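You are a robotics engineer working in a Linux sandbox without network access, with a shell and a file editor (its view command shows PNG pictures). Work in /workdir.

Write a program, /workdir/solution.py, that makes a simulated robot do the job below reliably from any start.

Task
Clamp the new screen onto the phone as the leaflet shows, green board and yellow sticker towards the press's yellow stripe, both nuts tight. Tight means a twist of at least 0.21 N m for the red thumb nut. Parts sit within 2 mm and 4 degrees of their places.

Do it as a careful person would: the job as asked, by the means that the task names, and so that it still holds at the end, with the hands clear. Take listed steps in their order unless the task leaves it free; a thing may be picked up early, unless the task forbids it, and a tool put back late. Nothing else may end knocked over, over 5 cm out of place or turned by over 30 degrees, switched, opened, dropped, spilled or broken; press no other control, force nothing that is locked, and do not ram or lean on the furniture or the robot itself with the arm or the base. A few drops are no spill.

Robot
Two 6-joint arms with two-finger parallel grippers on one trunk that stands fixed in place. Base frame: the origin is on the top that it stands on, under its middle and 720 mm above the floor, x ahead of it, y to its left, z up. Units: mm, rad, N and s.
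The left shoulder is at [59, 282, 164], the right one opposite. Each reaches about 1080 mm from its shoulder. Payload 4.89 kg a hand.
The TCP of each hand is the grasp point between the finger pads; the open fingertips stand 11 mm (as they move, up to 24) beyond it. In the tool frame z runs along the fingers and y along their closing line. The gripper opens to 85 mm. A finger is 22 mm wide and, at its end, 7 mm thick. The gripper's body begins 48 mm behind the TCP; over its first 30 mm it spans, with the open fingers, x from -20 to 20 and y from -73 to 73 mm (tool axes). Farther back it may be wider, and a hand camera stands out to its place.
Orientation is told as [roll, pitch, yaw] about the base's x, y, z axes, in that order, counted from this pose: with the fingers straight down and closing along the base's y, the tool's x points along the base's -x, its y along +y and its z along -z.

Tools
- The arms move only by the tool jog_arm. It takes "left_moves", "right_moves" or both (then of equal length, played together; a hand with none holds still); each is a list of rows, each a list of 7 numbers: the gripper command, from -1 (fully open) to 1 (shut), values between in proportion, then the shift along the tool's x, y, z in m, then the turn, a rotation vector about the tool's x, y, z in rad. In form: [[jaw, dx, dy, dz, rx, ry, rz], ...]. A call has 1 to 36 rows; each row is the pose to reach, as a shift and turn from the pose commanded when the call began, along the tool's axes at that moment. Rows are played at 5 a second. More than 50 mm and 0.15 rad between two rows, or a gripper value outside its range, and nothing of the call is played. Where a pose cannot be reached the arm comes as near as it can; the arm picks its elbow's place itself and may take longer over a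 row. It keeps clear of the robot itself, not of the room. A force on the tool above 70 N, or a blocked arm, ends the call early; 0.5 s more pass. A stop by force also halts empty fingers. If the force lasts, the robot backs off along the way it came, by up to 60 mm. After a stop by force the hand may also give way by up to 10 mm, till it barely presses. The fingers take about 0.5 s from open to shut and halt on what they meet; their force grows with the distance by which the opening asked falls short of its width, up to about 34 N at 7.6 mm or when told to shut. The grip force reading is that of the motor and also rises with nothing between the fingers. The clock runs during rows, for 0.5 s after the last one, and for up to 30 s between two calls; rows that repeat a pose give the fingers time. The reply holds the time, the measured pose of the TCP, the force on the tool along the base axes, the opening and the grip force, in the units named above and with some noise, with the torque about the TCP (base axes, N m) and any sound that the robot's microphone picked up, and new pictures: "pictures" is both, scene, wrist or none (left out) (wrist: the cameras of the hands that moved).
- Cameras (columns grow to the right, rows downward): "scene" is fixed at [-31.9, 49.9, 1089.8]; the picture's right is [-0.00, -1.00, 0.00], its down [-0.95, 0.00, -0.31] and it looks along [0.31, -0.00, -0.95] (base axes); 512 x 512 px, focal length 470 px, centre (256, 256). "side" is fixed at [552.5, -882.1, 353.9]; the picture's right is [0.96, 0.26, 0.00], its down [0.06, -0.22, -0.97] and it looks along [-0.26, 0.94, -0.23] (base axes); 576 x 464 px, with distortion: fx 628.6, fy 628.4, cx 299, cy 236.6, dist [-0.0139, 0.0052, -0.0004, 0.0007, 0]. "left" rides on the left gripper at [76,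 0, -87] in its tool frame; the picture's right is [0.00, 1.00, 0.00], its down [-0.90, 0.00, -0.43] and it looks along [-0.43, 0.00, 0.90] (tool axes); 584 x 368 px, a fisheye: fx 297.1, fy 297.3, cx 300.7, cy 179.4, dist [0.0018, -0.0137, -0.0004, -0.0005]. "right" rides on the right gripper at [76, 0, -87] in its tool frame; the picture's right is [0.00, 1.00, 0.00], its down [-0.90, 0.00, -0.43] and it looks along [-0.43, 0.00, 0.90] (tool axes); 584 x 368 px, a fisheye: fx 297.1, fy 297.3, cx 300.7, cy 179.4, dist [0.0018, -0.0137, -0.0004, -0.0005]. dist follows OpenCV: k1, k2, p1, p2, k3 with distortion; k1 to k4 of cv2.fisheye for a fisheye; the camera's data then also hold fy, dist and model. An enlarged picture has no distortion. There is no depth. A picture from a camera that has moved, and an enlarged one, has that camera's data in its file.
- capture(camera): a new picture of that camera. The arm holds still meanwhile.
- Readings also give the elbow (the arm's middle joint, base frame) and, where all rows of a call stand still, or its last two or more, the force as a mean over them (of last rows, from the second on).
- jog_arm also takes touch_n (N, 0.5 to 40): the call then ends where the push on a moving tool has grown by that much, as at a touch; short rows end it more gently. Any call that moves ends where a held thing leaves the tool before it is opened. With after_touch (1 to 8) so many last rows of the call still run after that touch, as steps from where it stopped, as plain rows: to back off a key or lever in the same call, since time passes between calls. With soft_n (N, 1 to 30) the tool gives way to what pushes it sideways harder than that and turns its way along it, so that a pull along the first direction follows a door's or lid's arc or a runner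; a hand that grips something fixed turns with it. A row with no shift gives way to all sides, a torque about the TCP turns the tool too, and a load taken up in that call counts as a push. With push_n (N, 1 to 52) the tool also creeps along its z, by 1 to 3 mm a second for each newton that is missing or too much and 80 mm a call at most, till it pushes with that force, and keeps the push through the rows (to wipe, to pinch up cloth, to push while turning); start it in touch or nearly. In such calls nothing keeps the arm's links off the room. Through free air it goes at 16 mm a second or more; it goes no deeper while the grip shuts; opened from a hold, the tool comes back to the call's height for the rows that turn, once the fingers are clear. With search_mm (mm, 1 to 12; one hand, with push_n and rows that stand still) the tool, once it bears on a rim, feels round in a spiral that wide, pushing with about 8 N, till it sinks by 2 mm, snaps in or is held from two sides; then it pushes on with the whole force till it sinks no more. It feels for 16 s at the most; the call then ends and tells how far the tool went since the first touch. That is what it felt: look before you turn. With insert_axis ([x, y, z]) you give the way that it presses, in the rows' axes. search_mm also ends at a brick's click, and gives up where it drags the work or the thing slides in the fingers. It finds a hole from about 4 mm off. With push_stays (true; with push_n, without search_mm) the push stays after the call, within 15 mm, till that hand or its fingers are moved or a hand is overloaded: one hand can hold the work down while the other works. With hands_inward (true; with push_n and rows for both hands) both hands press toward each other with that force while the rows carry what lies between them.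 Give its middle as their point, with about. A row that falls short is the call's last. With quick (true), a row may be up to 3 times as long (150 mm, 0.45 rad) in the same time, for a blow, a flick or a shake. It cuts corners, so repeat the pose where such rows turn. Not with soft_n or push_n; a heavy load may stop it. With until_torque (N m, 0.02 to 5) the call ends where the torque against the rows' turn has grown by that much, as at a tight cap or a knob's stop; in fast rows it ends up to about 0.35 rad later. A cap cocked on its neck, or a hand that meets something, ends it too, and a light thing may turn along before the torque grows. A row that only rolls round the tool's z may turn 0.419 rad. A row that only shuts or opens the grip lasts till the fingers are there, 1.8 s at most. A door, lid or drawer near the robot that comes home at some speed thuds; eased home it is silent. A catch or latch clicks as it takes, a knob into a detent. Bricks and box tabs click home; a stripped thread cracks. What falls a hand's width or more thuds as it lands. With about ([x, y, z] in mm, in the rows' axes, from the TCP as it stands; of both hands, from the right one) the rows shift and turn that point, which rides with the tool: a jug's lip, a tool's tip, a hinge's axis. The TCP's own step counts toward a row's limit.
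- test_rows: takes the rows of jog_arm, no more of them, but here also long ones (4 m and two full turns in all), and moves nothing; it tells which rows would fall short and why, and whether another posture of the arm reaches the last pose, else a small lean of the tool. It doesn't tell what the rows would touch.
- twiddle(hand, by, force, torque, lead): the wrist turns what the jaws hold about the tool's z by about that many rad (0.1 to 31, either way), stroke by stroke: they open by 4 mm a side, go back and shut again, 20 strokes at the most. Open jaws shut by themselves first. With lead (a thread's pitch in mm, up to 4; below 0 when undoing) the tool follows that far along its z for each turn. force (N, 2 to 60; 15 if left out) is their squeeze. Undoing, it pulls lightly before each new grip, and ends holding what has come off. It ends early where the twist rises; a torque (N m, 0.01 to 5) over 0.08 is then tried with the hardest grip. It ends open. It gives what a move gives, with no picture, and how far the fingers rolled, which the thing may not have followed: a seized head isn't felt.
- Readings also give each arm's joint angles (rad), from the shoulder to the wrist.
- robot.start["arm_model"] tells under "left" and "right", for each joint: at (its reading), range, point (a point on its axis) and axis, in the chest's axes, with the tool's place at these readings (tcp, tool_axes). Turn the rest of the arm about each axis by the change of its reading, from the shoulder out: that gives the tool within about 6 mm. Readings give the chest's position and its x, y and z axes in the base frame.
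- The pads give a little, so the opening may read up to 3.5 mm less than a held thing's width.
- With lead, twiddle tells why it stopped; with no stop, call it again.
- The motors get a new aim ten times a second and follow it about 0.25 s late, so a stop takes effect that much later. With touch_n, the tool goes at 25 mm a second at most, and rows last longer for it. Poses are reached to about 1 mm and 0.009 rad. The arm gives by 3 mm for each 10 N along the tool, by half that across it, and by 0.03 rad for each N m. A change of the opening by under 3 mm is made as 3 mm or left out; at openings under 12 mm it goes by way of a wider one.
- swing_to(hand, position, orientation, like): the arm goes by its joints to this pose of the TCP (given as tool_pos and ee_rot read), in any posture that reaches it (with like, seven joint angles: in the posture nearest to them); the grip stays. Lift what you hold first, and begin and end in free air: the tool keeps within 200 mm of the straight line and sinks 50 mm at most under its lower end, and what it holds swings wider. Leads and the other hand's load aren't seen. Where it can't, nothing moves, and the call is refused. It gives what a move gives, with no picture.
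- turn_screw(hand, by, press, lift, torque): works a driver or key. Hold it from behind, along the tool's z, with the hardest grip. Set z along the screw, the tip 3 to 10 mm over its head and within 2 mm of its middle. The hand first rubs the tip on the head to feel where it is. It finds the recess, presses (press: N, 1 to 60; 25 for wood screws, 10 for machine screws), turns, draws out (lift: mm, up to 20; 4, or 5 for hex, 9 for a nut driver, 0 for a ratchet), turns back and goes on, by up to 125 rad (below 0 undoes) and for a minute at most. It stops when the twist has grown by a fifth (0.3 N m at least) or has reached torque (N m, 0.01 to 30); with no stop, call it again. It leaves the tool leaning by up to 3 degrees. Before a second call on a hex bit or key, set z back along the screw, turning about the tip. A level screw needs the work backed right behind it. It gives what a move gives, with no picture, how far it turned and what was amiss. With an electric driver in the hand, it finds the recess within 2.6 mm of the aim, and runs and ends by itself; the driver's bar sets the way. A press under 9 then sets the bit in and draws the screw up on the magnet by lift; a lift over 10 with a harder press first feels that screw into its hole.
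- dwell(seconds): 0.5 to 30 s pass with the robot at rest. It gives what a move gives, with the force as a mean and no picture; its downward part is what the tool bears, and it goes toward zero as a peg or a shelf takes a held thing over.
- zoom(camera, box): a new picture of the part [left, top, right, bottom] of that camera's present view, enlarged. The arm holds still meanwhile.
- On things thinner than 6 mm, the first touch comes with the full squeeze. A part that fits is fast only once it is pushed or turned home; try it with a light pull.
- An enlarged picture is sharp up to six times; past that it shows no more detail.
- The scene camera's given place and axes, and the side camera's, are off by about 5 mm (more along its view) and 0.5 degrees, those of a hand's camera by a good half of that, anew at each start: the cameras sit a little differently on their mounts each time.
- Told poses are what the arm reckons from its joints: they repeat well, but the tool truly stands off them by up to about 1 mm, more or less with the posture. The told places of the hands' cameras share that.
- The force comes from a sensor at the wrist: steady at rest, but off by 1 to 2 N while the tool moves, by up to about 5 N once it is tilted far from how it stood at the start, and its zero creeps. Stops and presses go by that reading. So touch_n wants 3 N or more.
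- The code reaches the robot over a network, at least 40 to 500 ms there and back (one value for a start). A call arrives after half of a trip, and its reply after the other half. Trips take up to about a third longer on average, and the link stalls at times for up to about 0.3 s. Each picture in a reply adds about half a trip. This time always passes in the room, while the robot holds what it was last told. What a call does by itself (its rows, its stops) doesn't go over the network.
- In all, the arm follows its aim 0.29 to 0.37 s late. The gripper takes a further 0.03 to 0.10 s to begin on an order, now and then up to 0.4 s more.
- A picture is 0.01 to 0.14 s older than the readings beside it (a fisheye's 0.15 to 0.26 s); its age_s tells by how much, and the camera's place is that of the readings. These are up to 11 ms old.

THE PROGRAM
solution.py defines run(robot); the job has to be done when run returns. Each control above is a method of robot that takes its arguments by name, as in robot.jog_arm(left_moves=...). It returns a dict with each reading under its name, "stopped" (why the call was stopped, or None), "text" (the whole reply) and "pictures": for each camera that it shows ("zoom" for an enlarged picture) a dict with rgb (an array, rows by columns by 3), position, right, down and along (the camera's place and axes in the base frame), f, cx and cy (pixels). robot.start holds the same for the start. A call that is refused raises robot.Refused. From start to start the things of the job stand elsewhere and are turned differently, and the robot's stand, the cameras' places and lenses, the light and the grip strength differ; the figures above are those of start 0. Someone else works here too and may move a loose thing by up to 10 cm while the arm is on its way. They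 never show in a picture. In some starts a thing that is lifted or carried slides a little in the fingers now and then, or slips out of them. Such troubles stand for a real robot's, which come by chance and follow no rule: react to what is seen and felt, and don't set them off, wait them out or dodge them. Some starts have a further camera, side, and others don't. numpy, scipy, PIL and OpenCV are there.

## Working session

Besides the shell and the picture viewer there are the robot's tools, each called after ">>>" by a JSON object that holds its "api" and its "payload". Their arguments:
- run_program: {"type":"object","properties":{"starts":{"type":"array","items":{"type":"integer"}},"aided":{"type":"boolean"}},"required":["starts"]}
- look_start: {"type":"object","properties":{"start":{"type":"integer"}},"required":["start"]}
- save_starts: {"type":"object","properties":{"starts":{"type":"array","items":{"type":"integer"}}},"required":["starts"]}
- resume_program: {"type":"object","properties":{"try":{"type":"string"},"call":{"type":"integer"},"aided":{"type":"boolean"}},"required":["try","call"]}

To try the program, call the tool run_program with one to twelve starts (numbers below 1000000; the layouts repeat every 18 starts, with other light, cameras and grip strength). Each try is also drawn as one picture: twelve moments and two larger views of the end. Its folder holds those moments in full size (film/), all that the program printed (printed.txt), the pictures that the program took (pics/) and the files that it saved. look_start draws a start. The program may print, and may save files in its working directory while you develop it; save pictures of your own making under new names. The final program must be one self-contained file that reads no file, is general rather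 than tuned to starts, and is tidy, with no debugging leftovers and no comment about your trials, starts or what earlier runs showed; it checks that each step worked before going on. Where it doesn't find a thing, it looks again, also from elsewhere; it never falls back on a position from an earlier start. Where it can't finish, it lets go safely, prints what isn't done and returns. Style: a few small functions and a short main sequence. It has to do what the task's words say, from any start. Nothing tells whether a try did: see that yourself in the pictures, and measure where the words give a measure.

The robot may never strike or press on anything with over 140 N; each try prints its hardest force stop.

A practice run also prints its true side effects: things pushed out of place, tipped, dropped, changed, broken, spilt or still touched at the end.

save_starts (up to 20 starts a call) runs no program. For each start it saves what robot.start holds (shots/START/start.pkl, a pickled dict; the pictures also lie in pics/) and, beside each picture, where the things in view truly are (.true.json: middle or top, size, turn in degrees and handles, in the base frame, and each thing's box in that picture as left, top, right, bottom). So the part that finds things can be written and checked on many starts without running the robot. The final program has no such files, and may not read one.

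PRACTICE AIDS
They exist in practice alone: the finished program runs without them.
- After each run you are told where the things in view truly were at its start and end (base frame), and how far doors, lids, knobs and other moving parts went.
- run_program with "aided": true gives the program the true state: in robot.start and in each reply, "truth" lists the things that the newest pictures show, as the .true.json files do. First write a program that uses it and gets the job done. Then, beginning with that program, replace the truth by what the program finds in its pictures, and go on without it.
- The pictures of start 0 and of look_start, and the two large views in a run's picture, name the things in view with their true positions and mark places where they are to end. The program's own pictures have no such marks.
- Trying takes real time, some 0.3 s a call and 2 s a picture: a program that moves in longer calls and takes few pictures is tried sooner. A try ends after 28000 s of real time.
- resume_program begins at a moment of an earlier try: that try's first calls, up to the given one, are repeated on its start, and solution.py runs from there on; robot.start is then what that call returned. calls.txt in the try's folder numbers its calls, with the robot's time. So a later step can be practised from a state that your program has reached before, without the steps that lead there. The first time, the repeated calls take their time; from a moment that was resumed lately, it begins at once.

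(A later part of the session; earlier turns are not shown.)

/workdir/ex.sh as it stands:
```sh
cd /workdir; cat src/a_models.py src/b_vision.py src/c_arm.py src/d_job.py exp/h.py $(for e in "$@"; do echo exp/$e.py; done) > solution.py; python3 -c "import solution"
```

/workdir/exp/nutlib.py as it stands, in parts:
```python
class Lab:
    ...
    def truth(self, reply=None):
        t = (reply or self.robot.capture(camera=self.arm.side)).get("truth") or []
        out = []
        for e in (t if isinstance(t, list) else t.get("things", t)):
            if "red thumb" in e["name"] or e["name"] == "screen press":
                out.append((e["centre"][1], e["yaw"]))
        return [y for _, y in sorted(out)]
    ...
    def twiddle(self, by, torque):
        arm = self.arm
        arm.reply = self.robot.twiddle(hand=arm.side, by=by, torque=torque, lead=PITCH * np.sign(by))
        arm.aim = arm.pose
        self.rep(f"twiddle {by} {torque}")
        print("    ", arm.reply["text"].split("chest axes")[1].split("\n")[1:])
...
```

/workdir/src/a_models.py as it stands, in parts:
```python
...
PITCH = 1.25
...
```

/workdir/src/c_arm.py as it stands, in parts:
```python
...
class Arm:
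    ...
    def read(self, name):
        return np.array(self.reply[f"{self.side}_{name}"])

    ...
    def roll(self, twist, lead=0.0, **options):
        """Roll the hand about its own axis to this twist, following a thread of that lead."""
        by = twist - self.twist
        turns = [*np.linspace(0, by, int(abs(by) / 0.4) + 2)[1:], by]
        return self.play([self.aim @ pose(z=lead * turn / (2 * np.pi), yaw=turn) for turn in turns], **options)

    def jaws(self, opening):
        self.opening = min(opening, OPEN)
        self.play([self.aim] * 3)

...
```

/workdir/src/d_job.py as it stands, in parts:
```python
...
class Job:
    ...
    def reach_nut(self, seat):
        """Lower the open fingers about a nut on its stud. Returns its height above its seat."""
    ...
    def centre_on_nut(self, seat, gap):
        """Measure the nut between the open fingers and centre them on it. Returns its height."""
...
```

>>> {"api": "run_program", "payload": {"starts": [17,6,0,13]}}

```text
start 17: the program ran to its end; ended at 1455 s after 514 calls; force stops 0; side effects: none; picture: runs/023_start17/film.png
truly, at the start (base frame, mm): red press pad middle [81.0, 165.0, 3.0], turned 88.0 degrees; white phone body middle [320.0, 259.0, 4.0], turned -171.0 degrees; new phone screen middle [454.0, 82.0, 10.0], turned -88.0 degrees; blue press pad middle [218.0, -153.0, 3.0], turned 0.0 degrees; gold pressure bar middle [373.0, -37.0, 5.0], turned -95.0 degrees; white collar middle [176.0, -234.0, 5.0], turned 42.0 degrees; white collar middle [124.0, 43.0, 5.0], turned -21.0 degrees; red thumb nut middle [467.0, -206.0, 8.0], turned -51.0 degrees; red thumb nut middle [369.0, -200.0, 8.0], turned 36.0 degrees; small white monitor middle [505.0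, -385.0, 43.0], turned -90.0 degrees; black thumb nut middle [423.0, -280.0, 8.0], turned -90.0 degrees; screen press leaflet middle [623.0, -11.0, 133.0], turned -91.0 degrees; short orange spacer middle [430.0, -357.0, 10.0], turned -90.0 degrees; black thumb nut middle [365.0, -280.0, 8.0], turned -90.0 degrees; monitor rest middle [505.0, -385.0, 9.0], turned -90.0 degrees; long black spacer middle [430.0, -425.0, 28.0], turned -90.0 degrees
truly, at the end (base frame, mm): red press pad middle [268.0, 57.0, 19.0], turned 88.0 degrees; white phone body middle [269.0, 58.0, 26.0], turned -92.0 degrees; new phone screen middle [268.0, 58.0, 30.0], turned -92.0 degrees; blue press pad middle [268.0, 58.0, 35.0], turned 88.0 degrees; gold pressure bar middle [268.0, 58.0, 43.0], turned -91.0 degrees; white collar middle [271.0, 144.0, 52.0], turned -164.0 degrees; white collar middle [266.0, -28.0, 52.0], turned -173.0 degrees; red thumb nut middle [266.0, -28.0, 64.0], turned 118.0 degrees; red thumb nut middle [271.0, 144.0, 64.0], turned 169.0 degrees
91
  seated [-0.07 -0.36 -0.40 | -0.16 -0.30 0.00] 0.77
  nut [-0.12 -0.41 -0.27 | -0.01 -0.01 90.79] 0.81 -0.4
  twiddle [-86.51 1.49 84.50 | -0.11 -0.23 -39.02] 1127.3 ['fingers rolled: 4.294', 'strokes: 4', 'stopped: the twist at the wrist rose to the torque asked for']
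  press [-0.13 -0.16 -0.04 | -0.02 0.01 -0.03] 0.94
  seated [-0.07 0.05 0.07 | 0.12 -0.26 -0.00] 0.75
  nut [-0.28 -0.29 -0.01 | 0.01 0.00 -89.19] 0.69 0.07
  twiddle [86.06 -0.42 82.20 | 0.29 0.11 -34.69] 1167.2 ['fingers rolled: 3.159', 'strokes: 4', 'stopped: the twist at the wrist rose to the torque asked for']
  press [-0.30 0.43 -0.22 | -0.03 -0.02 -0.14] 0.91
  seated [0.04 -0.35 -0.48 | -0.22 -0.30 0.00] 0.76
  nut [0.06 -0.41 -0.39 | -0.01 -0.01 90.97] 0.81 -0.48
  twiddle [-85.98 0.65 81.70 | -0.11 0.11 -86.05] 1230.2 ['fingers rolled: 4.503', 'strokes: 5', 'stopped: the twist at the wrist rose to the torque asked for']
  press [0.03 -0.10 0.07 | -0.01 0.00 -0.15] 0.94
  seated [-0.03 0.07 0.11 | 0.20 -0.23 -0.00] 0.74
  nut [-0.13 0.20 0.08 | 0.01 -0.00 -88.89] 0.7 0.11
  twiddle [85.72 -0.01 84.20 | 0.00 -0.17 11.50] 1259.8 ['fingers rolled: 0.576', 'strokes: 2', 'stopped: the twist at the wrist rose to the torque asked for']
  press [-0.32 0.37 -0.05 | -0.04 -0.02 -0.07] 0.91
  seated [-0.03 -0.37 -0.18 | -0.18 -0.18 0.00] 0.77
  nut [-0.28 -0.71 -0.15 | -0.01 -0.01 91.19] 0.81 -0.18
  twiddle [-86.14 1.64 83.40 | 0.11 0.11 168.41] 1317.5 ['fingers rolled: 6.283', 'strokes: 5']
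  press [0.14 0.08 -0.11 | -0.02 0.01 -0.22] 0.94
  seated [-0.23 0.13 0.16 | 0.25 -0.10 -0.00] 0.77
  nut [-0.18 0.17 0.10 | 0.01 0.00 -88.59] 0.7 0.16
  twiddle [86.19 0.29 84.10 | 0.11 -0.11 11.85] 1351.0 ['fingers rolled: 0.75', 'strokes: 2', 'stopped: the twist at the wrist rose to the torque asked for']
  press [-0.08 0.66 -0.22 | -0.03 -0.03 -0.05] 0.91
  seated [-0.03 -0.33 -0.32 | 0.08 -0.30 -0.00] 0.76
  nut [0.09 -0.42 -0.18 | -0.01 -0.01 91.46] 0.79 -0.32
  twiddle [-86.02 0.91 82.50 | -0.29 -0.29 -39.44] 1406.2 ['fingers rolled: 4.276', 'strokes: 4', 'stopped: the twist at the wrist rose to the torque asked for']
  press [-0.30 -0.35 -0.02 | -0.01 0.01 -0.09] 0.95
  seated [-0.01 0.13 0.24 | 0.18 -0.27 -0.00] 0.74
  nut [-0.06 0.07 0.03 | 0.00 0.00 -88.45] 0.69 0.24
  twiddle [86.48 -0.01 83.90 | -0.11 0.00 11.25] 1434.2 ['fingers rolled: 0.593', 'strokes: 2', 'stopped: the twist at the wrist rose to the torque asked for']
Stopped: the nuts did not get tight. Not done: tighten the nuts.

start 6: the program ran to its end; ended at 759 s after 255 calls; force stops 0; side effects: none; picture: runs/023_start6/film.png
truly, at the start (base frame, mm): red press pad middle [174.0, 305.0, 3.0], turned 120.0 degrees; white phone body middle [94.0, -58.0, 4.0], turned 84.0 degrees; new phone screen middle [358.0, -91.0, 10.0], turned -95.0 degrees; blue press pad middle [161.0, -192.0, 3.0], turned 22.0 degrees; gold pressure bar middle [350.0, 218.0, 5.0], turned -152.0 degrees; white collar middle [144.0, 138.0, 5.0], turned 122.0 degrees; white collar middle [25.0, -199.0, 5.0], turned -74.0 degrees; red thumb nut middle [279.0, -145.0, 8.0], turned -124.0 degrees; red thumb nut middle [429.0, -20.0, 8.0], turned -16.0 degrees; screen press leaflet middle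 [571.0, -28.0, 133.0], turned -91.0 degrees; small white monitor middle [455.0, -435.0, 43.0], turned -90.0 degrees; keypad mobile leaflet middle [459.0, 740.0, 133.0], turned -90.0 degrees; black thumb nut middle [373.0, -330.0, 8.0], turned -90.0 degrees; monitor rest middle [455.0, -435.0, 9.0], turned -90.0 degrees; short orange spacer middle [380.0, -407.0, 10.0], turned -90.0 degrees; black thumb nut middle [315.0, -330.0, 8.0], turned -90.0 degrees
truly, at the end (base frame, mm): red press pad middle [222.0, 10.0, 19.0], turned 90.0 degrees; white phone body middle [222.0, 10.0, 26.0], turned -90.0 degrees; new phone screen middle [222.0, 10.0, 30.0], turned -90.0 degrees; blue press pad middle [161.0, -192.0, 3.0], turned 22.0 degrees; gold pressure bar middle [350.0, 218.0, 5.0], turned -152.0 degrees; white collar middle [144.0, 138.0, 5.0], turned 122.0 degrees; white collar middle [25.0, -199.0, 5.0], turned -74.0 degrees; red thumb nut middle [279.0, -145.0, 8.0], turned -124.0 degrees; red thumb nut middle [429.0, -20.0, 8.0], turned -16.0 degrees
4 -0.10] 0.79 55.9 
  press [0.32 -0.18 0.13 | -0.04 0.02 -0.04] 0.82
  in hand [0.45 0.15 -22.79 | -0.08 -0.54 -0.09] 0.76 55.9 
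  down True [0.65 0.02 -0.22 | 0.08 -0.16 -0.14] [-0.4  0.1  1.6] [-0.04 -0.11  0.02]
  press [0.43 -0.63 0.14 | -0.02 -0.03 0.02] 0.79
  seated [0.34 -0.19 0.14 | -0.26 0.55 -0.15] 0.85
===== phone body 253.0
saved 1 at call 99
  sighting [96.00 -56.00 0.00 | 0.00 0.00 -95.00] 0.32
  hover right [('[94.24 -57.78 -0.24 | 0.19 0.21 -96.60]', 0.94), ('[94.24 -57.78 -0.25 | 0.19 0.21 -96.60]', 0.94)]
  low [93.60 -57.77 0.04 | 0.11 0.03 -96.61] 1.0
  grip [0.30 -0.46 -21.47 | -0.18 0.03 -179.92] 58.0 29.0 [-0.3 -0.3  0.3]
  in hand [0.35 0.16 -21.32 | -0.19 -0.03 179.89] 1.0 58.0 
  press [-0.44 0.46 -0.01 | 0.01 -0.01 -0.11] 0.93
  in hand [0.28 0.17 -21.22 | -0.19 -0.04 179.86] 0.93 58.0 
  in hand [0.28 0.17 -21.25 | -0.19 -0.04 179.86] 0.86 58.0 
  press [0.48 -0.33 -0.01 | -0.01 0.02 0.03] 0.89
  in hand [0.33 0.17 -21.30 | -0.18 0.00 179.85] 0.9 58.0 
  down True [-0.35 -0.07 0.12 | 0.23 0.10 -0.02] [-0.9  0.2  2.1] [-0.05 -0.15  0.02]
  press [0.66 0.13 -0.06 | -0.00 -0.02 0.03] 0.83
  seated [-0.33 0.16 0.01 | 0.07 0.13 -0.02] 0.95
===== screen 303.5
saved 2 at call 125
  sighting [360.00 -90.00 0.00 | 0.00 0.00 85.00] 0.87
  hover right [('[358.09 -91.25 7.14 | 0.03 0.11 84.56]', 0.85), ('[358.09 -91.25 7.15 | 0.04 0.12 84.56]', 0.85)]
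  low [358.52 -91.36 7.88 | 0.17 0.10 84.58] 0.87
  grip [0.28 -0.01 -19.42 | -0.23 0.11 -179.74] 58.0 28.7 [-0.7  0.1  3.2]
  in hand [0.12 0.12 -19.30 | -0.15 0.07 -179.72] 0.9 58.0 
  press [-0.27 -0.01 0.01 | 0.01 -0.02 -0.11] 0.94
  in hand [0.11 0.14 -19.22 | -0.10 -0.01 -179.73] 0.88 58.0 
  in hand [0.07 0.17 -19.15 | -0.08 -0.04 -179.74] 0.72 58.0 
  press [0.06 -0.27 -0.02 | 0.00 -0.00 0.16] 0.88
  in hand [0.11 0.19 -19.16 | -0.06 -0.04 -179.73] 0.62 58.0 multi
  down True [-0.22 -0.12 1.26 | -0.06 -0.15 -0.05] [-1.2 -1.4  7. ] [-0.07 -0.02  0.03]
  press [0.05 -0.28 -0.02 | -0.00 -0.01 0.17] 0.85
  seated [-0.09 -0.11 1.25 | 0.40 1.88 -0.15] 0.71
  TROUBLE the screen stands proud of its place None
  TROUBLE the screen was not found None
  TROUBLE the screen was not found None
  TROUBLE the screen was not found None
  TROUBLE the screen was not found None
  TROUBLE the screen was not found None
Stopped: the screen was not found. Not done: fit the screen, fit the blue pad, fit the pressure bar, fit the collar, fit the collar, fit the thumb nut, fit the thumb nut, tighten the nuts.

start 0: the program ran to its end; ended at 929 s after 455 calls; force stops 0; side effects: none; picture: runs/023_start0/film.png
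truly, at the start (base frame, mm): red press pad middle [136.0, 119.0, 3.0], turned 15.0 degrees; white phone body middle [415.0, 293.0, 4.0], turned -160.0 degrees; new phone screen middle [474.0, 66.0, 10.0], turned -89.0 degrees; blue press pad middle [303.0, -157.0, 3.0], turned -74.0 degrees; gold pressure bar middle [382.0, 63.0, 5.0], turned -84.0 degrees; white collar middle [388.0, -180.0, 5.0], turned 31.0 degrees; white collar middle [173.0, -42.0, 5.0], turned 117.0 degrees; red thumb nut middle [521.0, -155.0, 8.0], turned 83.0 degrees; red thumb nut middle [386.0, -127.0, 8.0], turned -69.0 degrees; small white monitor middle [505.0, -385.0, 43.0], turned -90.0 degrees; screen press leaflet middle [627.0, 135.0, 133.0], turned -91.0 degrees; monitor rest middle [505.0, -385.0, 9.0], turned -90.0 degrees; short orange spacer middle [430.0, -357.0, 10.0], turned -90.0 degrees; black thumb nut middle [423.0, -280.0, 8.0], turned -90.0 degrees; long black spacer middle [430.0, -425.0, 28.0], turned -90.0 degrees; black thumb nut middle [365.0, -280.0, 8.0], turned -90.0 degrees
truly, at the end (base frame, mm): red press pad middle [271.0, 59.0, 19.0], turned 90.0 degrees; white phone body middle [271.0, 59.0, 26.0], turned -91.0 degrees; new phone screen middle [271.0, 59.0, 30.0], turned -91.0 degrees; blue press pad middle [271.0, 60.0, 35.0], turned -91.0 degrees; gold pressure bar middle [271.0, 60.0, 43.0], turned -91.0 degrees; white collar middle [270.0, -26.0, 52.0], turned -104.0 degrees; white collar middle [272.0, 146.0, 52.0], turned 114.0 degrees; red thumb nut middle [271.0, 146.0, 64.0], turned 120.0 degrees; red thumb nut middle [271.0, -26.0, 64.0], turned -31.0 degrees
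s line, as far along as the tool got
  in hand [-0.13 0.33 -26.29 | 0.24 0.45 0.00] 0.72 27.5 
  down False [-0.48 0.05 8.31 | -0.34 0.17 -0.11] [0.2 0.3 0.4] [-0.05 -0.04 -0.01]
  press [-0.39 0.04 -0.26 | 0.00 -0.03 -0.04] 0.91
  seated [-0.00 0.13 7.59 | -0.11 -0.28 0.00] 0.84
  press [0.30 -0.07 -0.36 | -0.00 -0.03 0.01] 0.92
  seated [-0.24 0.10 7.70 | -0.13 -0.20 0.00] 0.85
  nut [0.25 0.42 7.90 | -0.00 0.01 89.71] 0.9 7.7
  stroke True 5.7 [-2.9  0.3  0.1] [0.03 0.26 0.  ]
  nut [0.39 0.29 6.76 | -0.00 0.01 89.70] 0.91 6.76
  stroke True 5.7 [-3.   0.2  0.2] [-0.17  0.05  0.  ]
  nut [0.32 0.27 5.67 | 0.00 0.00 89.71] 0.86 5.63
  stroke True 5.7 [1.2 4.  0.4] [-0.05  0.    0.  ]
  nut [0.52 0.11 4.70 | 0.00 -0.00 89.71] 0.8 4.54
  stroke True 5.7 [-2.3  3.6  0.2] [0.02 0.24 0.  ]
  nut [0.45 0.20 3.37 | -0.00 0.01 89.70] 0.89 3.56
  stroke True 5.7 [-3.9  4.4  0.1] [-0.16 -0.08  0.  ]
  nut [0.19 -0.15 2.38 | -0.00 0.01 89.70] 0.86 2.23
  stroke True 5.7 [-2.   2.5  0.3] [ 0.16  0.09 -0.01]
  nut [0.49 -0.06 1.20 | 0.00 0.01 89.71] 0.75 1.24
  stroke True 3.25 [-2.7  0.1  0.7] [-0.04  0.18  0.01]
  nut [0.94 -0.47 0.36 | 0.01 0.00 89.70] 0.75 0.55
saved 9 at call 412
  press [-0.31 0.38 -0.17 | -0.00 -0.03 -0.28] 0.92
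  seated [-0.02 0.08 0.29 | 0.26 -0.53 -0.00] 0.72
  nut [-0.05 0.26 0.24 | -0.01 -0.00 89.98] 0.81 0.29
  twiddle [-86.40 0.80 84.90 | -0.40 0.11 -5.21] 826.6 ['fingers rolled: 0.75', 'strokes: 2', 'stopped: the twist at the wrist rose to the torque asked for']
  press [-0.46 -0.42 -0.12 | -0.03 -0.02 -0.06] 0.94
  seated [-0.29 0.11 0.70 | 0.01 -0.03 -0.00] 0.76
  nut [-0.24 0.32 0.39 | -0.00 -0.00 -89.97] 0.72 0.7
  twiddle [86.06 -0.52 84.50 | 0.23 0.11 -80.04] 853.4 ['fingers rolled: 1.885', 'strokes: 3', 'stopped: the twist at the wrist rose to the torque asked for']
  press [0.35 0.84 -0.18 | -0.00 -0.03 0.00] 0.91
  seated [-0.00 0.05 0.00 | 0.30 -0.41 -0.00] 0.72
  nut [0.04 0.19 0.33 | -0.01 -0.01 90.05] 0.73 0.0
  twiddle [-86.09 -0.00 84.60 | 0.17 0.00 -6.88] 887.0 ['fingers rolled: 0.0', 'strokes: 2', 'stopped: the twist at the wrist rose to the torque asked for']
  press [-0.44 -0.21 -0.23 | -0.03 -0.01 0.02] 0.94
  seated [-0.20 0.12 0.01 | 0.24 -0.18 -0.00] 0.74
  nut [-0.40 0.04 0.20 | 0.01 0.00 -89.97] 0.69 0.01
  twiddle [85.75 -0.29 84.10 | 0.00 0.11 -1.16] 909.3 ['fingers rolled: 0.0', 'strokes: 2', 'stopped: the twist at the wrist rose to the torque asked for']
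Done: the screen is clamped and both nuts are tight.

start 13: the program ran to its end; ended at 1171 s after 554 calls; force stops 0; side effects: none; picture: runs/023_start13/film.png
truly, at the start (base frame, mm): red press pad middle [153.0, 288.0, 3.0], turned 43.0 degrees; white phone body middle [331.0, 277.0, 4.0], turned 158.0 degrees; new phone screen middle [462.0, 60.0, 10.0], turned -90.0 degrees; blue press pad middle [148.0, -138.0, 3.0], turned 149.0 degrees; gold pressure bar middle [373.0, 10.0, 5.0], turned -97.0 degrees; white collar middle [544.0, -181.0, 5.0], turned -20.0 degrees; white collar middle [121.0, 66.0, 5.0], turned -35.0 degrees; red thumb nut middle [301.0, -142.0, 8.0], turned 93.0 degrees; red thumb nut middle [342.0, -210.0, 8.0], turned -129.0 degrees; screen press leaflet middle [617.0, 68.0, 133.0], turned -94.0 degrees; screen rest middle [462.0, 60.0, 4.0], turned -90.0 degrees; black thumb nut middle [423.0, -280.0, 8.0], turned -90.0 degrees; black thumb nut middle [365.0, -280.0, 8.0], turned -90.0 degrees; small white monitor middle [505.0, -385.0, 43.0], turned -90.0 degrees; short orange spacer middle [430.0, -357.0, 10.0], turned -90.0 degrees; monitor rest middle [505.0, -385.0, 9.0], turned -90.0 degrees
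truly, at the end (base frame, mm): red press pad middle [268.0, 59.0, 19.0], turned -92.0 degrees; white phone body middle [268.0, 59.0, 26.0], turned -92.0 degrees; new phone screen middle [268.0, 60.0, 30.0], turned -92.0 degrees; blue press pad middle [268.0, 60.0, 35.0], turned 88.0 degrees; gold pressure bar middle [268.0, 59.0, 43.0], turned -92.0 degrees; white collar middle [264.0, -26.0, 52.0], turned 144.0 degrees; white collar middle [271.0, 146.0, 52.0], turned 125.0 degrees; red thumb nut middle [264.0, -26.0, 64.0], turned 70.0 degrees; red thumb nut middle [271.0, 146.0, 64.0], turned 80.0 degrees
g as the tool got
  in hand [1.25 -0.60 -26.71 | -1.05 -2.41 0.02] 0.79 30.0 
  down False [0.85 -1.01 6.97 | 0.16 -1.20 0.39] [-1.5 -1.1 -1.1] [0.12 0.16 0.03]
  press [-0.20 2.71 0.13 | -0.02 -0.03 -1.76] 0.9
  seated [0.12 -0.23 7.61 | -0.04 -0.16 0.00] 0.91
  press [-0.22 0.17 -0.10 | -0.04 -0.03 0.09] 0.93
  seated [-0.11 -0.16 7.48 | 0.01 -0.26 -0.00] 0.85
  nut [-0.46 0.60 7.65 | -0.01 0.01 91.72] 0.89 7.48
  stroke True 5.7 [ 1.1 -1.6 -0.5] [0.17 0.17 0.01]
  nut [-0.40 0.44 6.81 | -0.00 0.00 91.72] 0.85 6.52
  stroke True 5.7 [ 0.5 -6.2  1.2] [-0.04  0.29  0.01]
  nut [-0.28 0.47 5.72 | -0.00 0.00 91.72] 0.86 5.68
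  stroke True 5.7 [-3.  -7.2  1.3] [-0.14  0.32  0.  ]
  nut [-0.25 0.02 4.69 | 0.00 -0.01 91.71] 0.79 4.59
  stroke True 5.7 [-3.7 -5.   1.9] [-0.02  0.31  0.03]
  nut [-0.25 -0.13 3.70 | -0.01 0.00 91.71] 0.84 3.56
  stroke True 5.7 [ 0.5 -6.1  2.3] [0.   0.46 0.01]
  nut [-0.44 -0.14 2.71 | -0.00 0.01 91.72] 0.81 2.57
  stroke True 5.7 [-1.7 -2.9  0.9] [0.06 0.1  0.03]
  nut [-0.32 -0.09 1.60 | -0.00 0.01 91.71] 0.8 1.58
  stroke True 5.26 [-2.2 -8.5  1.9] [0.08 0.17 0.03]
  nut [-0.12 -0.47 0.50 | 0.01 0.00 91.72] 0.7 0.55
saved 9 at call 511
  press [-0.14 0.52 -0.05 | -0.04 -0.03 -0.32] 0.93
  seated [-0.07 -0.22 0.03 | -0.07 -0.52 0.00] 0.75
  nut [-0.35 -0.22 -0.03 | -0.01 -0.00 92.04] 0.84 0.03
  twiddle [-85.59 0.19 84.00 | 0.23 -0.29 7.43] 1058.5 ['fingers rolled: 0.855', 'strokes: 2', 'stopped: the twist at the wrist rose to the torque asked for']
  press [-0.75 0.39 0.20 | -0.01 -0.00 -0.09] 0.94
  seated [-0.07 -0.08 0.98 | 0.25 -0.50 -0.00] 0.85
  nut [-0.20 -0.09 1.15 | 0.01 0.00 -87.89] 0.74 0.98
  twiddle [86.77 0.12 85.00 | 0.23 0.00 -170.79] 1096.8 ['fingers rolled: 2.705', 'strokes: 4', 'stopped: the twist at the wrist rose to the torque asked for']
  press [0.99 -0.36 0.05 | -0.04 -0.02 -0.09] 0.92
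  seated [-0.23 -0.36 0.16 | 0.12 -0.25 -0.00] 0.76
  nut [-0.11 -0.13 -0.04 | -0.01 -0.01 92.19] 0.81 0.16
  twiddle [-85.66 0.91 83.90 | 0.00 0.00 2.22] 1128.3 ['fingers rolled: 0.0', 'strokes: 2', 'stopped: the twist at the wrist rose to the torque asked for']
  press [-0.65 0.31 0.01 | -0.02 0.00 -0.20] 0.94
  seated [-0.35 -0.10 0.38 | 0.21 0.61 0.00] 0.76
  nut [-0.38 -0.01 0.08 | -0.00 0.00 -87.59] 0.71 0.38
  twiddle [85.94 0.38 84.50 | 0.17 -0.11 -5.83] 1151.0 ['fingers rolled: 0.0', 'strokes: 2', 'stopped: the twist at the wrist rose to the torque asked for']
Done: the screen is clamped and both nuts are tight.
```

```bash
cd /workdir && sed -n '/saved 9/,$p' runs/023_start17/printed.txt | grep -v "press \[\|seated" | cut -c1-170; grep -h "  grip" runs/023_start17/printed.txt | cut -c1-110; grep -h "TROUBLE\|STOP\|=====" runs/023_start17/printed.txt runs/023_start13/printed.txt | cut -c1-150; grep -h "  grip" runs/023_start13/printed.txt | tail -2
```

```text
saved 9 at call 393
  nut [0.02 -0.67 -0.04 | -0.01 -0.01 89.90] 0.82 -0.05
  twiddle [-88.53 1.70 85.00 | 0.00 -0.23 -179.19] 944.9 ['fingers rolled: 6.283', 'strokes: 3']
  nut [0.08 0.21 1.02 | 0.00 0.00 -89.33] 0.73 0.93
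  twiddle [85.88 0.49 84.10 | 0.11 -0.06 -78.33] 993.3 ['fingers rolled: 5.411', 'strokes: 4', 'stopped: the twist at the wrist rose to the torque asked for']
  nut [-0.17 -0.63 -0.19 | -0.01 -0.01 90.67] 0.78 -0.14
  twiddle [-85.64 0.64 82.00 | -0.17 -0.11 -41.78] 1044.1 ['fingers rolled: 3.508', 'strokes: 4', 'stopped: the twist at the wrist rose to the torque asked for']
  nut [0.02 -0.25 0.06 | 0.01 0.00 -89.16] 0.69 -0.16
  twiddle [85.68 0.09 84.30 | 0.00 0.00 11.74] 1072.4 ['fingers rolled: 0.698', 'strokes: 2', 'stopped: the twist at the wrist rose to the torque asked for']
  nut [-0.12 -0.41 -0.27 | -0.01 -0.01 90.79] 0.81 -0.4
  twiddle [-86.51 1.49 84.50 | -0.11 -0.23 -39.02] 1127.3 ['fingers rolled: 4.294', 'strokes: 4', 'stopped: the twist at the wrist rose to the torque asked for']
  nut [-0.28 -0.29 -0.01 | 0.01 0.00 -89.19] 0.69 0.07
  twiddle [86.06 -0.42 82.20 | 0.29 0.11 -34.69] 1167.2 ['fingers rolled: 3.159', 'strokes: 4', 'stopped: the twist at the wrist rose to the torque asked for']
  nut [0.06 -0.41 -0.39 | -0.01 -0.01 90.97] 0.81 -0.48
  twiddle [-85.98 0.65 81.70 | -0.11 0.11 -86.05] 1230.2 ['fingers rolled: 4.503', 'strokes: 5', 'stopped: the twist at the wrist rose to the torque asked for']
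  nut [-0.13 0.20 0.08 | 0.01 -0.00 -88.89] 0.7 0.11
  twiddle [85.72 -0.01 84.20 | 0.00 -0.17 11.50] 1259.8 ['fingers rolled: 0.576', 'strokes: 2', 'stopped: the twist at the wrist rose to the torque asked for']
  nut [-0.28 -0.71 -0.15 | -0.01 -0.01 91.19] 0.81 -0.18
  twiddle [-86.14 1.64 83.40 | 0.11 0.11 168.41] 1317.5 ['fingers rolled: 6.283', 'strokes: 5']
  nut [-0.18 0.17 0.10 | 0.01 0.00 -88.59] 0.7 0.16
  twiddle [86.19 0.29 84.10 | 0.11 -0.11 11.85] 1351.0 ['fingers rolled: 0.75', 'strokes: 2', 'stopped: the twist at the wrist rose to the torque asked for']
  nut [0.09 -0.42 -0.18 | -0.01 -0.01 91.46] 0.79 -0.32
  twiddle [-86.02 0.91 82.50 | -0.29 -0.29 -39.44] 1406.2 ['fingers rolled: 4.276', 'strokes: 4', 'stopped: the twist at the wrist rose to the torque asked for']
  nut [-0.06 0.07 0.03 | 0.00 0.00 -88.45] 0.69 0.24
  twiddle [86.48 -0.01 83.90 | -0.11 0.00 11.25] 1434.2 ['fingers rolled: 0.593', 'strokes: 2', 'stopped: the twist at the wrist rose to the torque asked for']
Stopped: the nuts did not get tight. Not done: tighten the nuts.
  grip [-0.07 0.32 -21.46 | -0.03 -0.03 -0.08] 56.3 20.9 [ 0.2 -0.5  3.5]
  grip [-0.51 -0.12 -21.54 | 0.11 0.11 0.21] 58.1 20.7 [ 0.9  0.1 -0.6]
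  grip [0.18 0.28 -18.57 | 0.17 -0.03 -0.24] 58.1 20.6 [ 0.3 -0.1 -0.5]
  grip [0.30 0.07 -20.85 | -0.07 0.16 0.13] 56.3 20.7 [ 0.4 -0.2  0.5]
  grip [0.12 -0.09 -23.15 | 0.02 0.08 -0.17] 50.0 20.7 [-0.1  0.2  0.7]
  grip [0.08 -0.58 -26.70 | -0.15 -0.09 74.89] 21.7 20.5 [ 0.  -0.2  0.1]
  grip [0.33 0.15 -26.38 | -0.08 0.14 -60.10] 21.7 20.5 [0.1 1.1 0. ]
  grip [-0.41 -0.31 -27.08 | -0.08 0.05 45.09] 29.7 20.7 [ 0.3 -0.1  1.4]
  grip [0.23 0.09 -27.01 | -0.28 0.00 -15.07] 28.0 20.4 [0.6 0.5 0.7]
===== red pad 135.4
===== phone body 181.4
===== screen 272.7
===== blue pad 324.9
===== pressure bar 401.7
===== collar 442.4
===== collar 518.6
===== thumb nut 560.4
===== thumb nut 731.9
===== red pad 130.4
  TROUBLE the red pad needs a better grip None
===== phone body 306.1
  TROUBLE the phone body needs a better grip None
===== screen 460.9
===== blue pad 501.9
===== pressure bar 574.8
===== collar 615.6
===== collar 653.6
  TROUBLE the fingers met something beside the collar stopped in row 7 (right hand): the force on the tool changed by as much as was asked; the comman
===== thumb nut 730.6
===== thumb nut 856.8
  grip [-0.19 0.07 -27.02 | 0.11 0.04 120.09] 29.7 37.6 [ 0.6 -0.9  0.6]
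  grip [0.26 0.14 -26.76 | -0.02 0.25 179.98] 30.0 37.8 [ 0.9 -1.   0.7]
```

View /workdir/runs/023_start17/film.png

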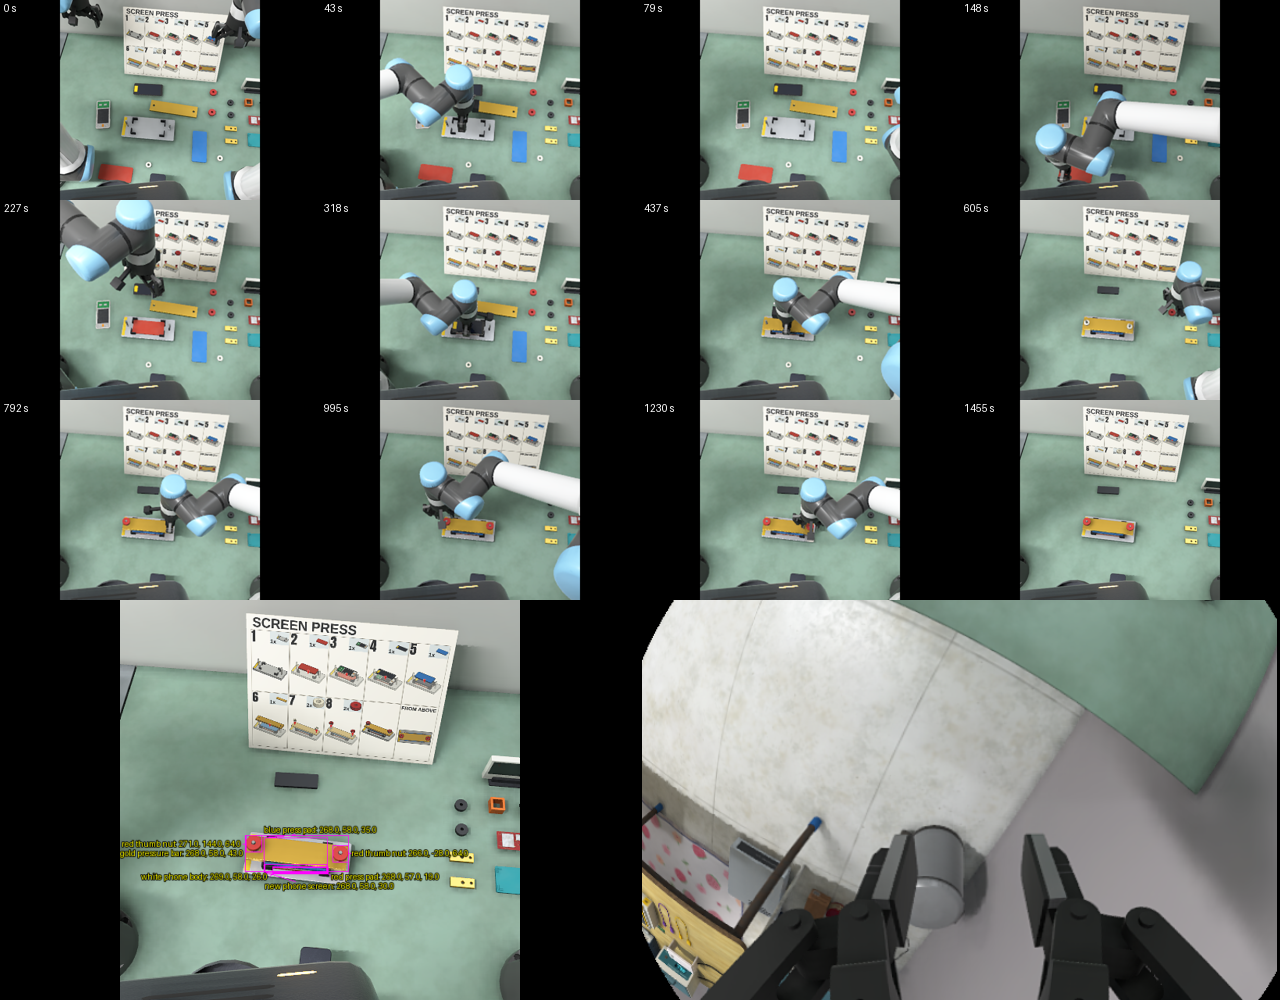

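```bash
cd /workdir && cat > exp/e10.py <<'E'

def run(robot):
    lab = Lab(robot, "/workdir/runs/023_start17/state_9.pkl")
    arm, job = lab.arm, lab.job
    seats = [s for _, s in job.placed[:-3:-1]]
    def tw(seat, **kw):
        job.centre_on_nut(seat, job.reach_nut(seat))
        before = lab.truth()
        arm.reply = lab.robot.twiddle(hand=arm.side, by=2 * np.pi, lead=PITCH, **kw)
        arm.aim = arm.pose
        print("TW", kw, before, lab.truth(), arm.reply["fingers rolled"], arm.reply["strokes"], bool(arm.reply["stopped"]), arm.read("torque"))
    for seat in seats * 3:
        tw(seat, torque=0.28, force=40)
    for seat in seats:
        gap = job.reach_nut(seat); arm.roll(1.5); job.centre_on_nut(seat, gap)
        print("zero", arm.read("torque"))
        arm.jaws(0)
        out = []
        for k in range(16):
            arm.reply = lab.robot.jog_arm(**{arm.side + "_moves": [[1, 0, 0, 0, 0, 0, 0.08]] * 3}, pictures="wrist")
            out.append((float(arm.read("torque")[2]), float(arm.read("gripper_width")), lab.truth(arm.reply)))
        arm.aim = arm.pose
        print("STEPS", out)
        arm.jaws(42)
    for seat in seats * 2:
        tw(seat, torque=0.28)
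E
bash ex.sh nutlib e10
```

```text
(no output)
```

>>> {"api": "resume_program", "payload": {"try": "023_start17", "call": 393, "aided": true}}

```text
start 17: the program ran to its end; ended at 1376 s after 174 calls; force stops 0; side effects: none; picture: runs/024_start17/film.png
truly, at the start (base frame, mm): red press pad middle [81.0, 165.0, 3.0], turned 88.0 degrees; white phone body middle [320.0, 259.0, 4.0], turned -171.0 degrees; new phone screen middle [454.0, 82.0, 10.0], turned -88.0 degrees; blue press pad middle [218.0, -153.0, 3.0], turned 0.0 degrees; gold pressure bar middle [373.0, -37.0, 5.0], turned -95.0 degrees; white collar middle [176.0, -234.0, 5.0], turned 42.0 degrees; white collar middle [124.0, 43.0, 5.0], turned -21.0 degrees; red thumb nut middle [467.0, -206.0, 8.0], turned -51.0 degrees; red thumb nut middle [369.0, -200.0, 8.0], turned 36.0 degrees; small white monitor middle [505.0, -385.0, 43.0], turned -90.0 degrees; black thumb nut middle [423.0, -280.0, 8.0], turned -90.0 degrees; screen press leaflet middle [623.0, -11.0, 133.0], turned -91.0 degrees; short orange spacer middle [430.0, -357.0, 10.0], turned -90.0 degrees; black thumb nut middle [365.0, -280.0, 8.0], turned -90.0 degrees; monitor rest middle [505.0, -385.0, 9.0], turned -90.0 degrees; long black spacer middle [430.0, -425.0, 28.0], turned -90.0 degrees
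truly, at the end (base frame, mm): red press pad middle [264.0, 55.0, 19.0], turned 86.0 degrees; white phone body middle [264.0, 55.0, 26.0], turned -94.0 degrees; new phone screen middle [264.0, 55.0, 30.0], turned -94.0 degrees; blue press pad middle [264.0, 55.0, 35.0], turned 86.0 degrees; gold pressure bar middle [264.0, 55.0, 43.0], turned -93.0 degrees; white collar middle [269.0, 141.0, 52.0], turned -172.0 degrees; white collar middle [259.0, -30.0, 52.0], turned -174.0 degrees; red thumb nut middle [258.0, -31.0, 64.0], turned 128.0 degrees; red thumb nut middle [270.0, 141.0, 64.0], turned 167.0 degrees; screen press middle [264.0, 55.0, 37.0], turned -94.0 degrees; screen rest middle [454.0, 82.0, 4.0], turned -88.0 degrees; screen press leaflet middle [623.0, -11.0, 133.0], turned -91.0 degrees; gold board clamp middle [250.0, -280.0, 4.0], turned -90.0 degrees; gold board clamp middle [305.0, -280.0, 4.0], turned -90.0 degrees; black thumb nut middle [365.0, -280.0, 8.0], turned -90.0 degrees; gold vibration motor middle [235.0, 580.0, 3.0], turned -90.0 degrees
 -0.48 0.00] 0.75
  nut [0.03 -0.16 0.02 | 0.00 -0.00 93.19] 0.81 -0.34
zero [-0.09  0.    0.  ]
STEPS [(-0.01, 29.0, [140.0, -94.0, 168.0]), (0.01, 28.0, [142.0, -94.0, 167.0]), (0.38, 28.0, [141.0, -94.0, 167.0]), (0.15, 28.7, [140.0, -94.0, 167.0]), (0.24, 28.7, [136.0, -94.0, 168.0]), (0.21, 29.0, [136.0, -94.0, 168.0]), (0.14, 29.7, [133.0, -94.0, 168.0]), (0.2, 29.7, [130.0, -94.0, 168.0]), (0.17, 29.7, [129.0, -94.0, 168.0]), (0.06, 30.1, [128.0, -93.0, 168.0]), (0.09, 30.1, [127.0, -94.0, 168.0]), (0.06, 29.7, [127.0, -94.0, 168.0]), (0.01, 29.0, [127.0, -93.0, 168.0]), (-0.05, 28.3, [129.0, -93.0, 169.0]), (-0.04, 27.6, [129.0, -94.0, 168.0]), (0.27, 28.0, [127.0, -94.0, 168.0])]
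  press [-0.93 -0.02 -0.05 | -0.01 0.01 -0.24] 0.95
  seated [-0.24 0.04 0.33 | 0.19 0.26 0.00] 0.74
  nut [0.04 -0.28 0.47 | -0.00 -0.00 -86.59] 0.87 0.33
zero [-0.06  0.    0.02]
STEPS [(0.36, 28.7, [128.0, -94.0, 167.0]), (0.31, 29.7, [128.0, -94.0, 167.0]), (0.26, 29.7, [128.0, -94.0, 167.0]), (0.18, 30.1, [128.0, -94.0, 167.0]), (0.14, 30.1, [128.0, -94.0, 167.0]), (0.09, 29.7, [128.0, -94.0, 167.0]), (0.05, 29.0, [128.0, -94.0, 167.0]), (0.0, 28.3, [128.0, -94.0, 167.0]), (0.14, 28.0, [128.0, -94.0, 167.0]), (0.37, 28.3, [128.0, -94.0, 167.0]), (0.34, 28.7, [128.0, -94.0, 167.0]), (0.27, 29.7, [128.0, -94.0, 167.0]), (0.25, 29.7, [128.0, -94.0, 167.0]), (0.18, 30.1, [128.0, -94.0, 167.0]), (0.12, 30.1, [128.0, -94.0, 167.0]), (0.09, 29.7, [128.0, -94.0, 167.0])]
  press [0.10 0.32 -0.14 | -0.03 -0.02 -0.04] 0.92
  seated [-0.05 -0.31 -0.24 | -0.25 -0.21 0.00] 0.79
  nut [-0.04 -0.49 -0.24 | -0.01 -0.01 93.46] 0.82 -0.24
TW {'torque': 0.28} [128.0, -94.0, 167.0] [128.0, -94.0, 167.0] 0.698 2 True [-0.1  -0.02  0.01]
  press [-0.12 -0.08 -0.05 | -0.01 0.00 -0.11] 0.94
  seated [-0.07 0.02 0.03 | 0.30 -0.09 -0.00] 0.74
  nut [-0.24 -0.10 -0.08 | 0.00 0.00 -86.42] 0.71 0.03
TW {'torque': 0.28} [128.0, -94.0, 167.0] [128.0, -94.0, 167.0] 0.698 2 True [-0.04 -0.04  0.01]
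  press [-0.08 0.31 -0.03 | -0.03 -0.02 -0.00] 0.91
  seated [-0.05 -0.31 -0.11 | -0.13 -0.32 0.00] 0.78
  nut [-0.05 -0.65 -0.12 | -0.01 -0.01 93.57] 0.83 -0.11
TW {'torque': 0.28} [128.0, -94.0, 167.0] [128.0, -94.0, 167.0] 0.698 2 True [ 0.02 -0.02  0.  ]
  press [0.07 0.03 -0.10 | -0.02 0.01 -0.07] 0.94
  seated [-0.08 0.05 -0.03 | 0.24 0.44 0.00] 0.73
  nut [0.05 -0.34 -0.03 | 0.00 0.00 -86.35] 0.7 -0.03
TW {'torque': 0.28} [128.0, -94.0, 167.0] [128.0, -94.0, 167.0] 0.698 2 True [ 0.03 -0.04  0.  ]
```

```bash
cd /workdir && grep -v "press \[\|seated\|STEPS" runs/024_start17/printed.txt | cut -c1-170 | head -16; grep "press \[" runs/024_start17/printed.txt | head -8
```

```text
  nut [0.16 -0.25 0.21 | -0.01 -0.00 90.00] 0.81 -0.15
TW {'torque': 0.28, 'force': 40} [-100.0, -90.0, 66.0] [128.0, -90.0, 66.0] 2.391 3 True [-0.05  0.02 -0.01]
  nut [0.06 0.01 0.89 | 0.00 -0.00 -89.90] 0.71 1.04
TW {'torque': 0.28, 'force': 40} [128.0, -90.0, 66.0] [134.0, -90.0, 171.0] 4.52 4 True [-0.04  0.09 -0.01]
  nut [0.25 -0.72 -0.26 | -0.01 -0.01 90.06] 0.82 -0.34
TW {'torque': 0.28, 'force': 40} [134.0, -90.0, 171.0] [128.0, -92.0, 174.0] 0.314 2 True [ 0.01  0.05 -0.01]
  nut [0.02 0.01 0.09 | 0.00 0.00 -88.27] 0.69 0.33
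TW {'torque': 0.28, 'force': 40} [128.0, -92.0, 174.0] [137.0, -92.0, 169.0] 0.733 2 True [-0.04  0.02 -0.01]
  nut [-0.13 -0.31 0.08 | -0.01 -0.01 91.66] 0.79 -0.24
TW {'torque': 0.28, 'force': 40} [137.0, -92.0, 169.0] [136.0, -93.0, 168.0] 0.314 2 True [-0.05  0.02 -0.01]
  nut [-0.08 0.07 0.17 | 0.00 0.00 -86.81] 0.69 0.13
TW {'torque': 0.28, 'force': 40} [136.0, -93.0, 168.0] [138.0, -93.0, 168.0] 0.593 2 True [-0.06  0.02 -0.01]
  nut [0.03 -0.16 0.02 | 0.00 -0.00 93.19] 0.81 -0.34
zero [-0.09  0.    0.  ]
  nut [0.04 -0.28 0.47 | -0.00 -0.00 -86.59] 0.87 0.33
zero [-0.06  0.    0.02]
  press [0.27 0.66 -0.16 | -0.03 -0.03 -0.31] 0.91
  press [-0.62 -0.29 -0.04 | -0.02 0.02 -0.12] 0.94
  press [0.09 0.40 -0.10 | -0.03 -0.03 0.04] 0.91
  press [-1.84 2.51 -0.02 | -0.01 0.02 -1.66] 0.94
  press [-0.06 0.07 0.06 | -0.01 0.01 -0.01] 0.94
  press [0.17 0.58 -0.20 | -0.03 -0.03 0.06] 0.9
  press [-1.15 2.31 -0.05 | -0.01 0.01 -1.51] 0.94
  press [-0.36 0.65 -0.18 | -0.03 -0.02 -0.00] 0.91
```

```bash
cd /workdir && cat >> exp/nutlib.py <<'E'
    def rel(self, reply=None):
        t = (reply or self.robot.capture(camera=self.arm.side)).get("truth") or []
        t = t if isinstance(t, list) else t.get("things", t)
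        p = [e["yaw"] for e in t if e["name"] == "screen press"]
        if p: self.pyaw = p[0]
        return [int((e["yaw"] - self.pyaw) % 360) for e in sorted(t, key=lambda e: e["centre"][1]) if "red thumb" in e["name"]]
    def tw(self, seat, by=2 * np.pi, **kw):
        job, arm = self.job, self.arm
        gap = job.centre_on_nut(seat, job.reach_nut(seat))
        before = self.rel()
        arm.reply = self.robot.twiddle(hand=arm.side, by=by, lead=PITCH * np.sign(by), **kw)
        arm.aim = arm.pose
        print("TW", seat[0, 3], round(gap, 2), kw, before, self.rel(), self.pyaw, arm.reply["fingers rolled"], arm.reply["strokes"], bool(arm.reply["stopped"]))
    def ramp(self, seat, step, n, until=4):
        job, arm = self.job, self.arm
        job.centre_on_nut(seat, job.reach_nut(seat))
        k = int(seat[0, 3] > 0); y0 = self.rel()[k]; z0 = arm.read("torque")[2]
        arm.jaws(0)
        out = [f"{arm.read('torque')[2] - z0:.2f}/{arm.read('gripper_width')}/{self.rel()[k]}"]
        for _ in range(n):
            arm.reply = self.robot.jog_arm(**{arm.side + "_moves": [[1, 0, 0, 0, 0, 0, step]] * 3}, pictures="wrist")
            y = self.rel(arm.reply)[k]
            out.append(f"{arm.read('torque')[2] - z0:.2f}/{arm.read('gripper_width')}/{y}")
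            if abs((y - y0 + 180) % 360 - 180) > until: break
        arm.aim = arm.pose
        arm.jaws(42)
        print("RAMP", seat[0, 3], step, y0, " ".join(out), self.rel())
E
cat > exp/e11.py <<'E'

def run(robot):
    import builtins
    global print
    print = lambda *a, **k: None if str(a[0]).startswith("  ") else builtins.print(*a, **k)
    lab = Lab(robot, "/workdir/runs/023_start17/state_9.pkl")
    seats = [s for _, s in lab.job.placed[:-3:-1]]
    for seat in seats * 2:
        lab.tw(seat, torque=0.28)
    for seat in seats:
        lab.ramp(seat, -0.03, 30, 12)
        lab.ramp(seat, 0.03, 30, 30)
E
bash ex.sh nutlib e11
```

```text
(no output)
```

>>> {"api": "resume_program", "payload": {"try": "023_start17", "call": 393, "aided": true}}

```text
start 17: the program crashed; ended at 1232 s after 132 calls; force stops 0; side effects: none; picture: runs/025_start17/film.png
truly, at the start (base frame, mm): red press pad middle [81.0, 165.0, 3.0], turned 88.0 degrees; white phone body middle [320.0, 259.0, 4.0], turned -171.0 degrees; new phone screen middle [454.0, 82.0, 10.0], turned -88.0 degrees; blue press pad middle [218.0, -153.0, 3.0], turned 0.0 degrees; gold pressure bar middle [373.0, -37.0, 5.0], turned -95.0 degrees; white collar middle [176.0, -234.0, 5.0], turned 42.0 degrees; white collar middle [124.0, 43.0, 5.0], turned -21.0 degrees; red thumb nut middle [467.0, -206.0, 8.0], turned -51.0 degrees; red thumb nut middle [369.0, -200.0, 8.0], turned 36.0 degrees; small white monitor middle [505.0, -385.0, 43.0], turned -90.0 degrees; black thumb nut middle [423.0, -280.0, 8.0], turned -90.0 degrees; screen press leaflet middle [623.0, -11.0, 133.0], turned -91.0 degrees; short orange spacer middle [430.0, -357.0, 10.0], turned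 -90.0 degrees; black thumb nut middle [365.0, -280.0, 8.0], turned -90.0 degrees; monitor rest middle [505.0, -385.0, 9.0], turned -90.0 degrees; long black spacer middle [430.0, -425.0, 28.0], turned -90.0 degrees
truly, at the end (base frame, mm): red press pad middle [266.0, 47.0, 19.0], turned 89.0 degrees; white phone body middle [267.0, 47.0, 26.0], turned -91.0 degrees; new phone screen middle [267.0, 47.0, 30.0], turned -91.0 degrees; blue press pad middle [267.0, 47.0, 35.0], turned 89.0 degrees; gold pressure bar middle [267.0, 48.0, 43.0], turned -91.0 degrees; white collar middle [269.0, 133.0, 52.0], turned -162.0 degrees; white collar middle [266.0, -39.0, 52.0], turned -172.0 degrees; red thumb nut middle [265.0, -39.0, 64.0], turned 159.0 degrees; red thumb nut middle [268.0, 133.0, 64.0], turned 170.0 degrees; screen press middle [267.0, 47.0, 37.0], turned -91.0 degrees; screen rest middle [454.0, 82.0, 4.0], turned -88.0 degrees; gold board clamp middle [250.0, -280.0, 4.0], turned -90.0 degrees; gold board clamp middle [305.0, -280.0, 4.0], turned -90.0 degrees; black thumb nut middle [365.0, -280.0, 8.0], turned -90.0 degrees; black thumb nut middle [423.0, -280.0, 8.0], turned -90.0 degrees; screen press leaflet middle [623.0, -11.0, 133.0], turned -91.0 degrees
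TW -86.0 0.18 {'torque': 0.28} [350, 156] [182, 178] -91.0 6.283 3 False
TW 86.0 1.25 {'torque': 0.28} [182, 178] [237, 262] -91.0 5.411 4 True
TW -86.0 -0.27 {'torque': 0.28} [237, 262] [254, 283] -99.0 1.955 5 True
TW 86.0 0.25 {'torque': 0.28} [254, 283] [254, 261] -99.0 0.698 2 True
RAMP -86.0 -0.03 254 0.11/28.7/254 0.07/28.3/254 0.09/28.0/254 -0.05/28.0/254 -0.06/27.6/255 -0.05/27.6/257 -0.02/27.6/258 -0.03/27.6/260 -0.09/27.6/261 -0.02/27.6/263 -0.12/27.6/265 -0.07/27.6/267 [267, 261]
RAMP -86.0 0.03 267 0.01/30.1/267 0.10/30.1/265 0.12/30.1/263 0.10/30.1/262 0.04/30.1/260 0.04/30.1/259 0.07/30.1/257 0.08/30.1/256 0.09/30.1/255 0.08/30.1/254 0.13/30.1/253 0.11/30.1/253 0.10/30.1/253 0.04/30.1/253 0.09/29.7/253 0.06/29.7/253 0.02/29.7/253 -0.03/29.0/253 -0.07/29.0/253 -0.08/29.0/253 -0.04/29.0/253 -0.04/28.7/253 -0.07/28.7/253 -0.11/28.3/253 -0.03/28.3/254 0.10/28.0/254 0.18/28.0/253 0.18/28.3/253 0.17/28.3/252 0.18/28.7/252 0.19/28.7/250 [250, 261]
Traceback (most recent call last):
  File "solution.py", line 1100, in run
    lab.ramp(seat, -0.03, 30, 12)
    ~~~~~~~~^^^^^^^^^^^^^^^^^^^^^
  File "solution.py", line 1078, in ramp
    job.centre_on_nut(seat, job.reach_nut(seat))
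                            ~~~~~~~~~~~~~^^^^^^
  File "solution.py", line 873, in reach_nut
    self.go(self.press @ pose(z=HOVER) @ flat(seat) @ pose(-15))
    ~~~~~~~^^^^^^^^^^^^^^^^^^^^^^^^^^^^^^^^^^^^^^^^^^^^^^^^^^^^^
  File "solution.py", line 499, in go
    raise Trouble(f"the {arm.side} arm could not get through")
<run_path>.Trouble: the right arm could not get through
```

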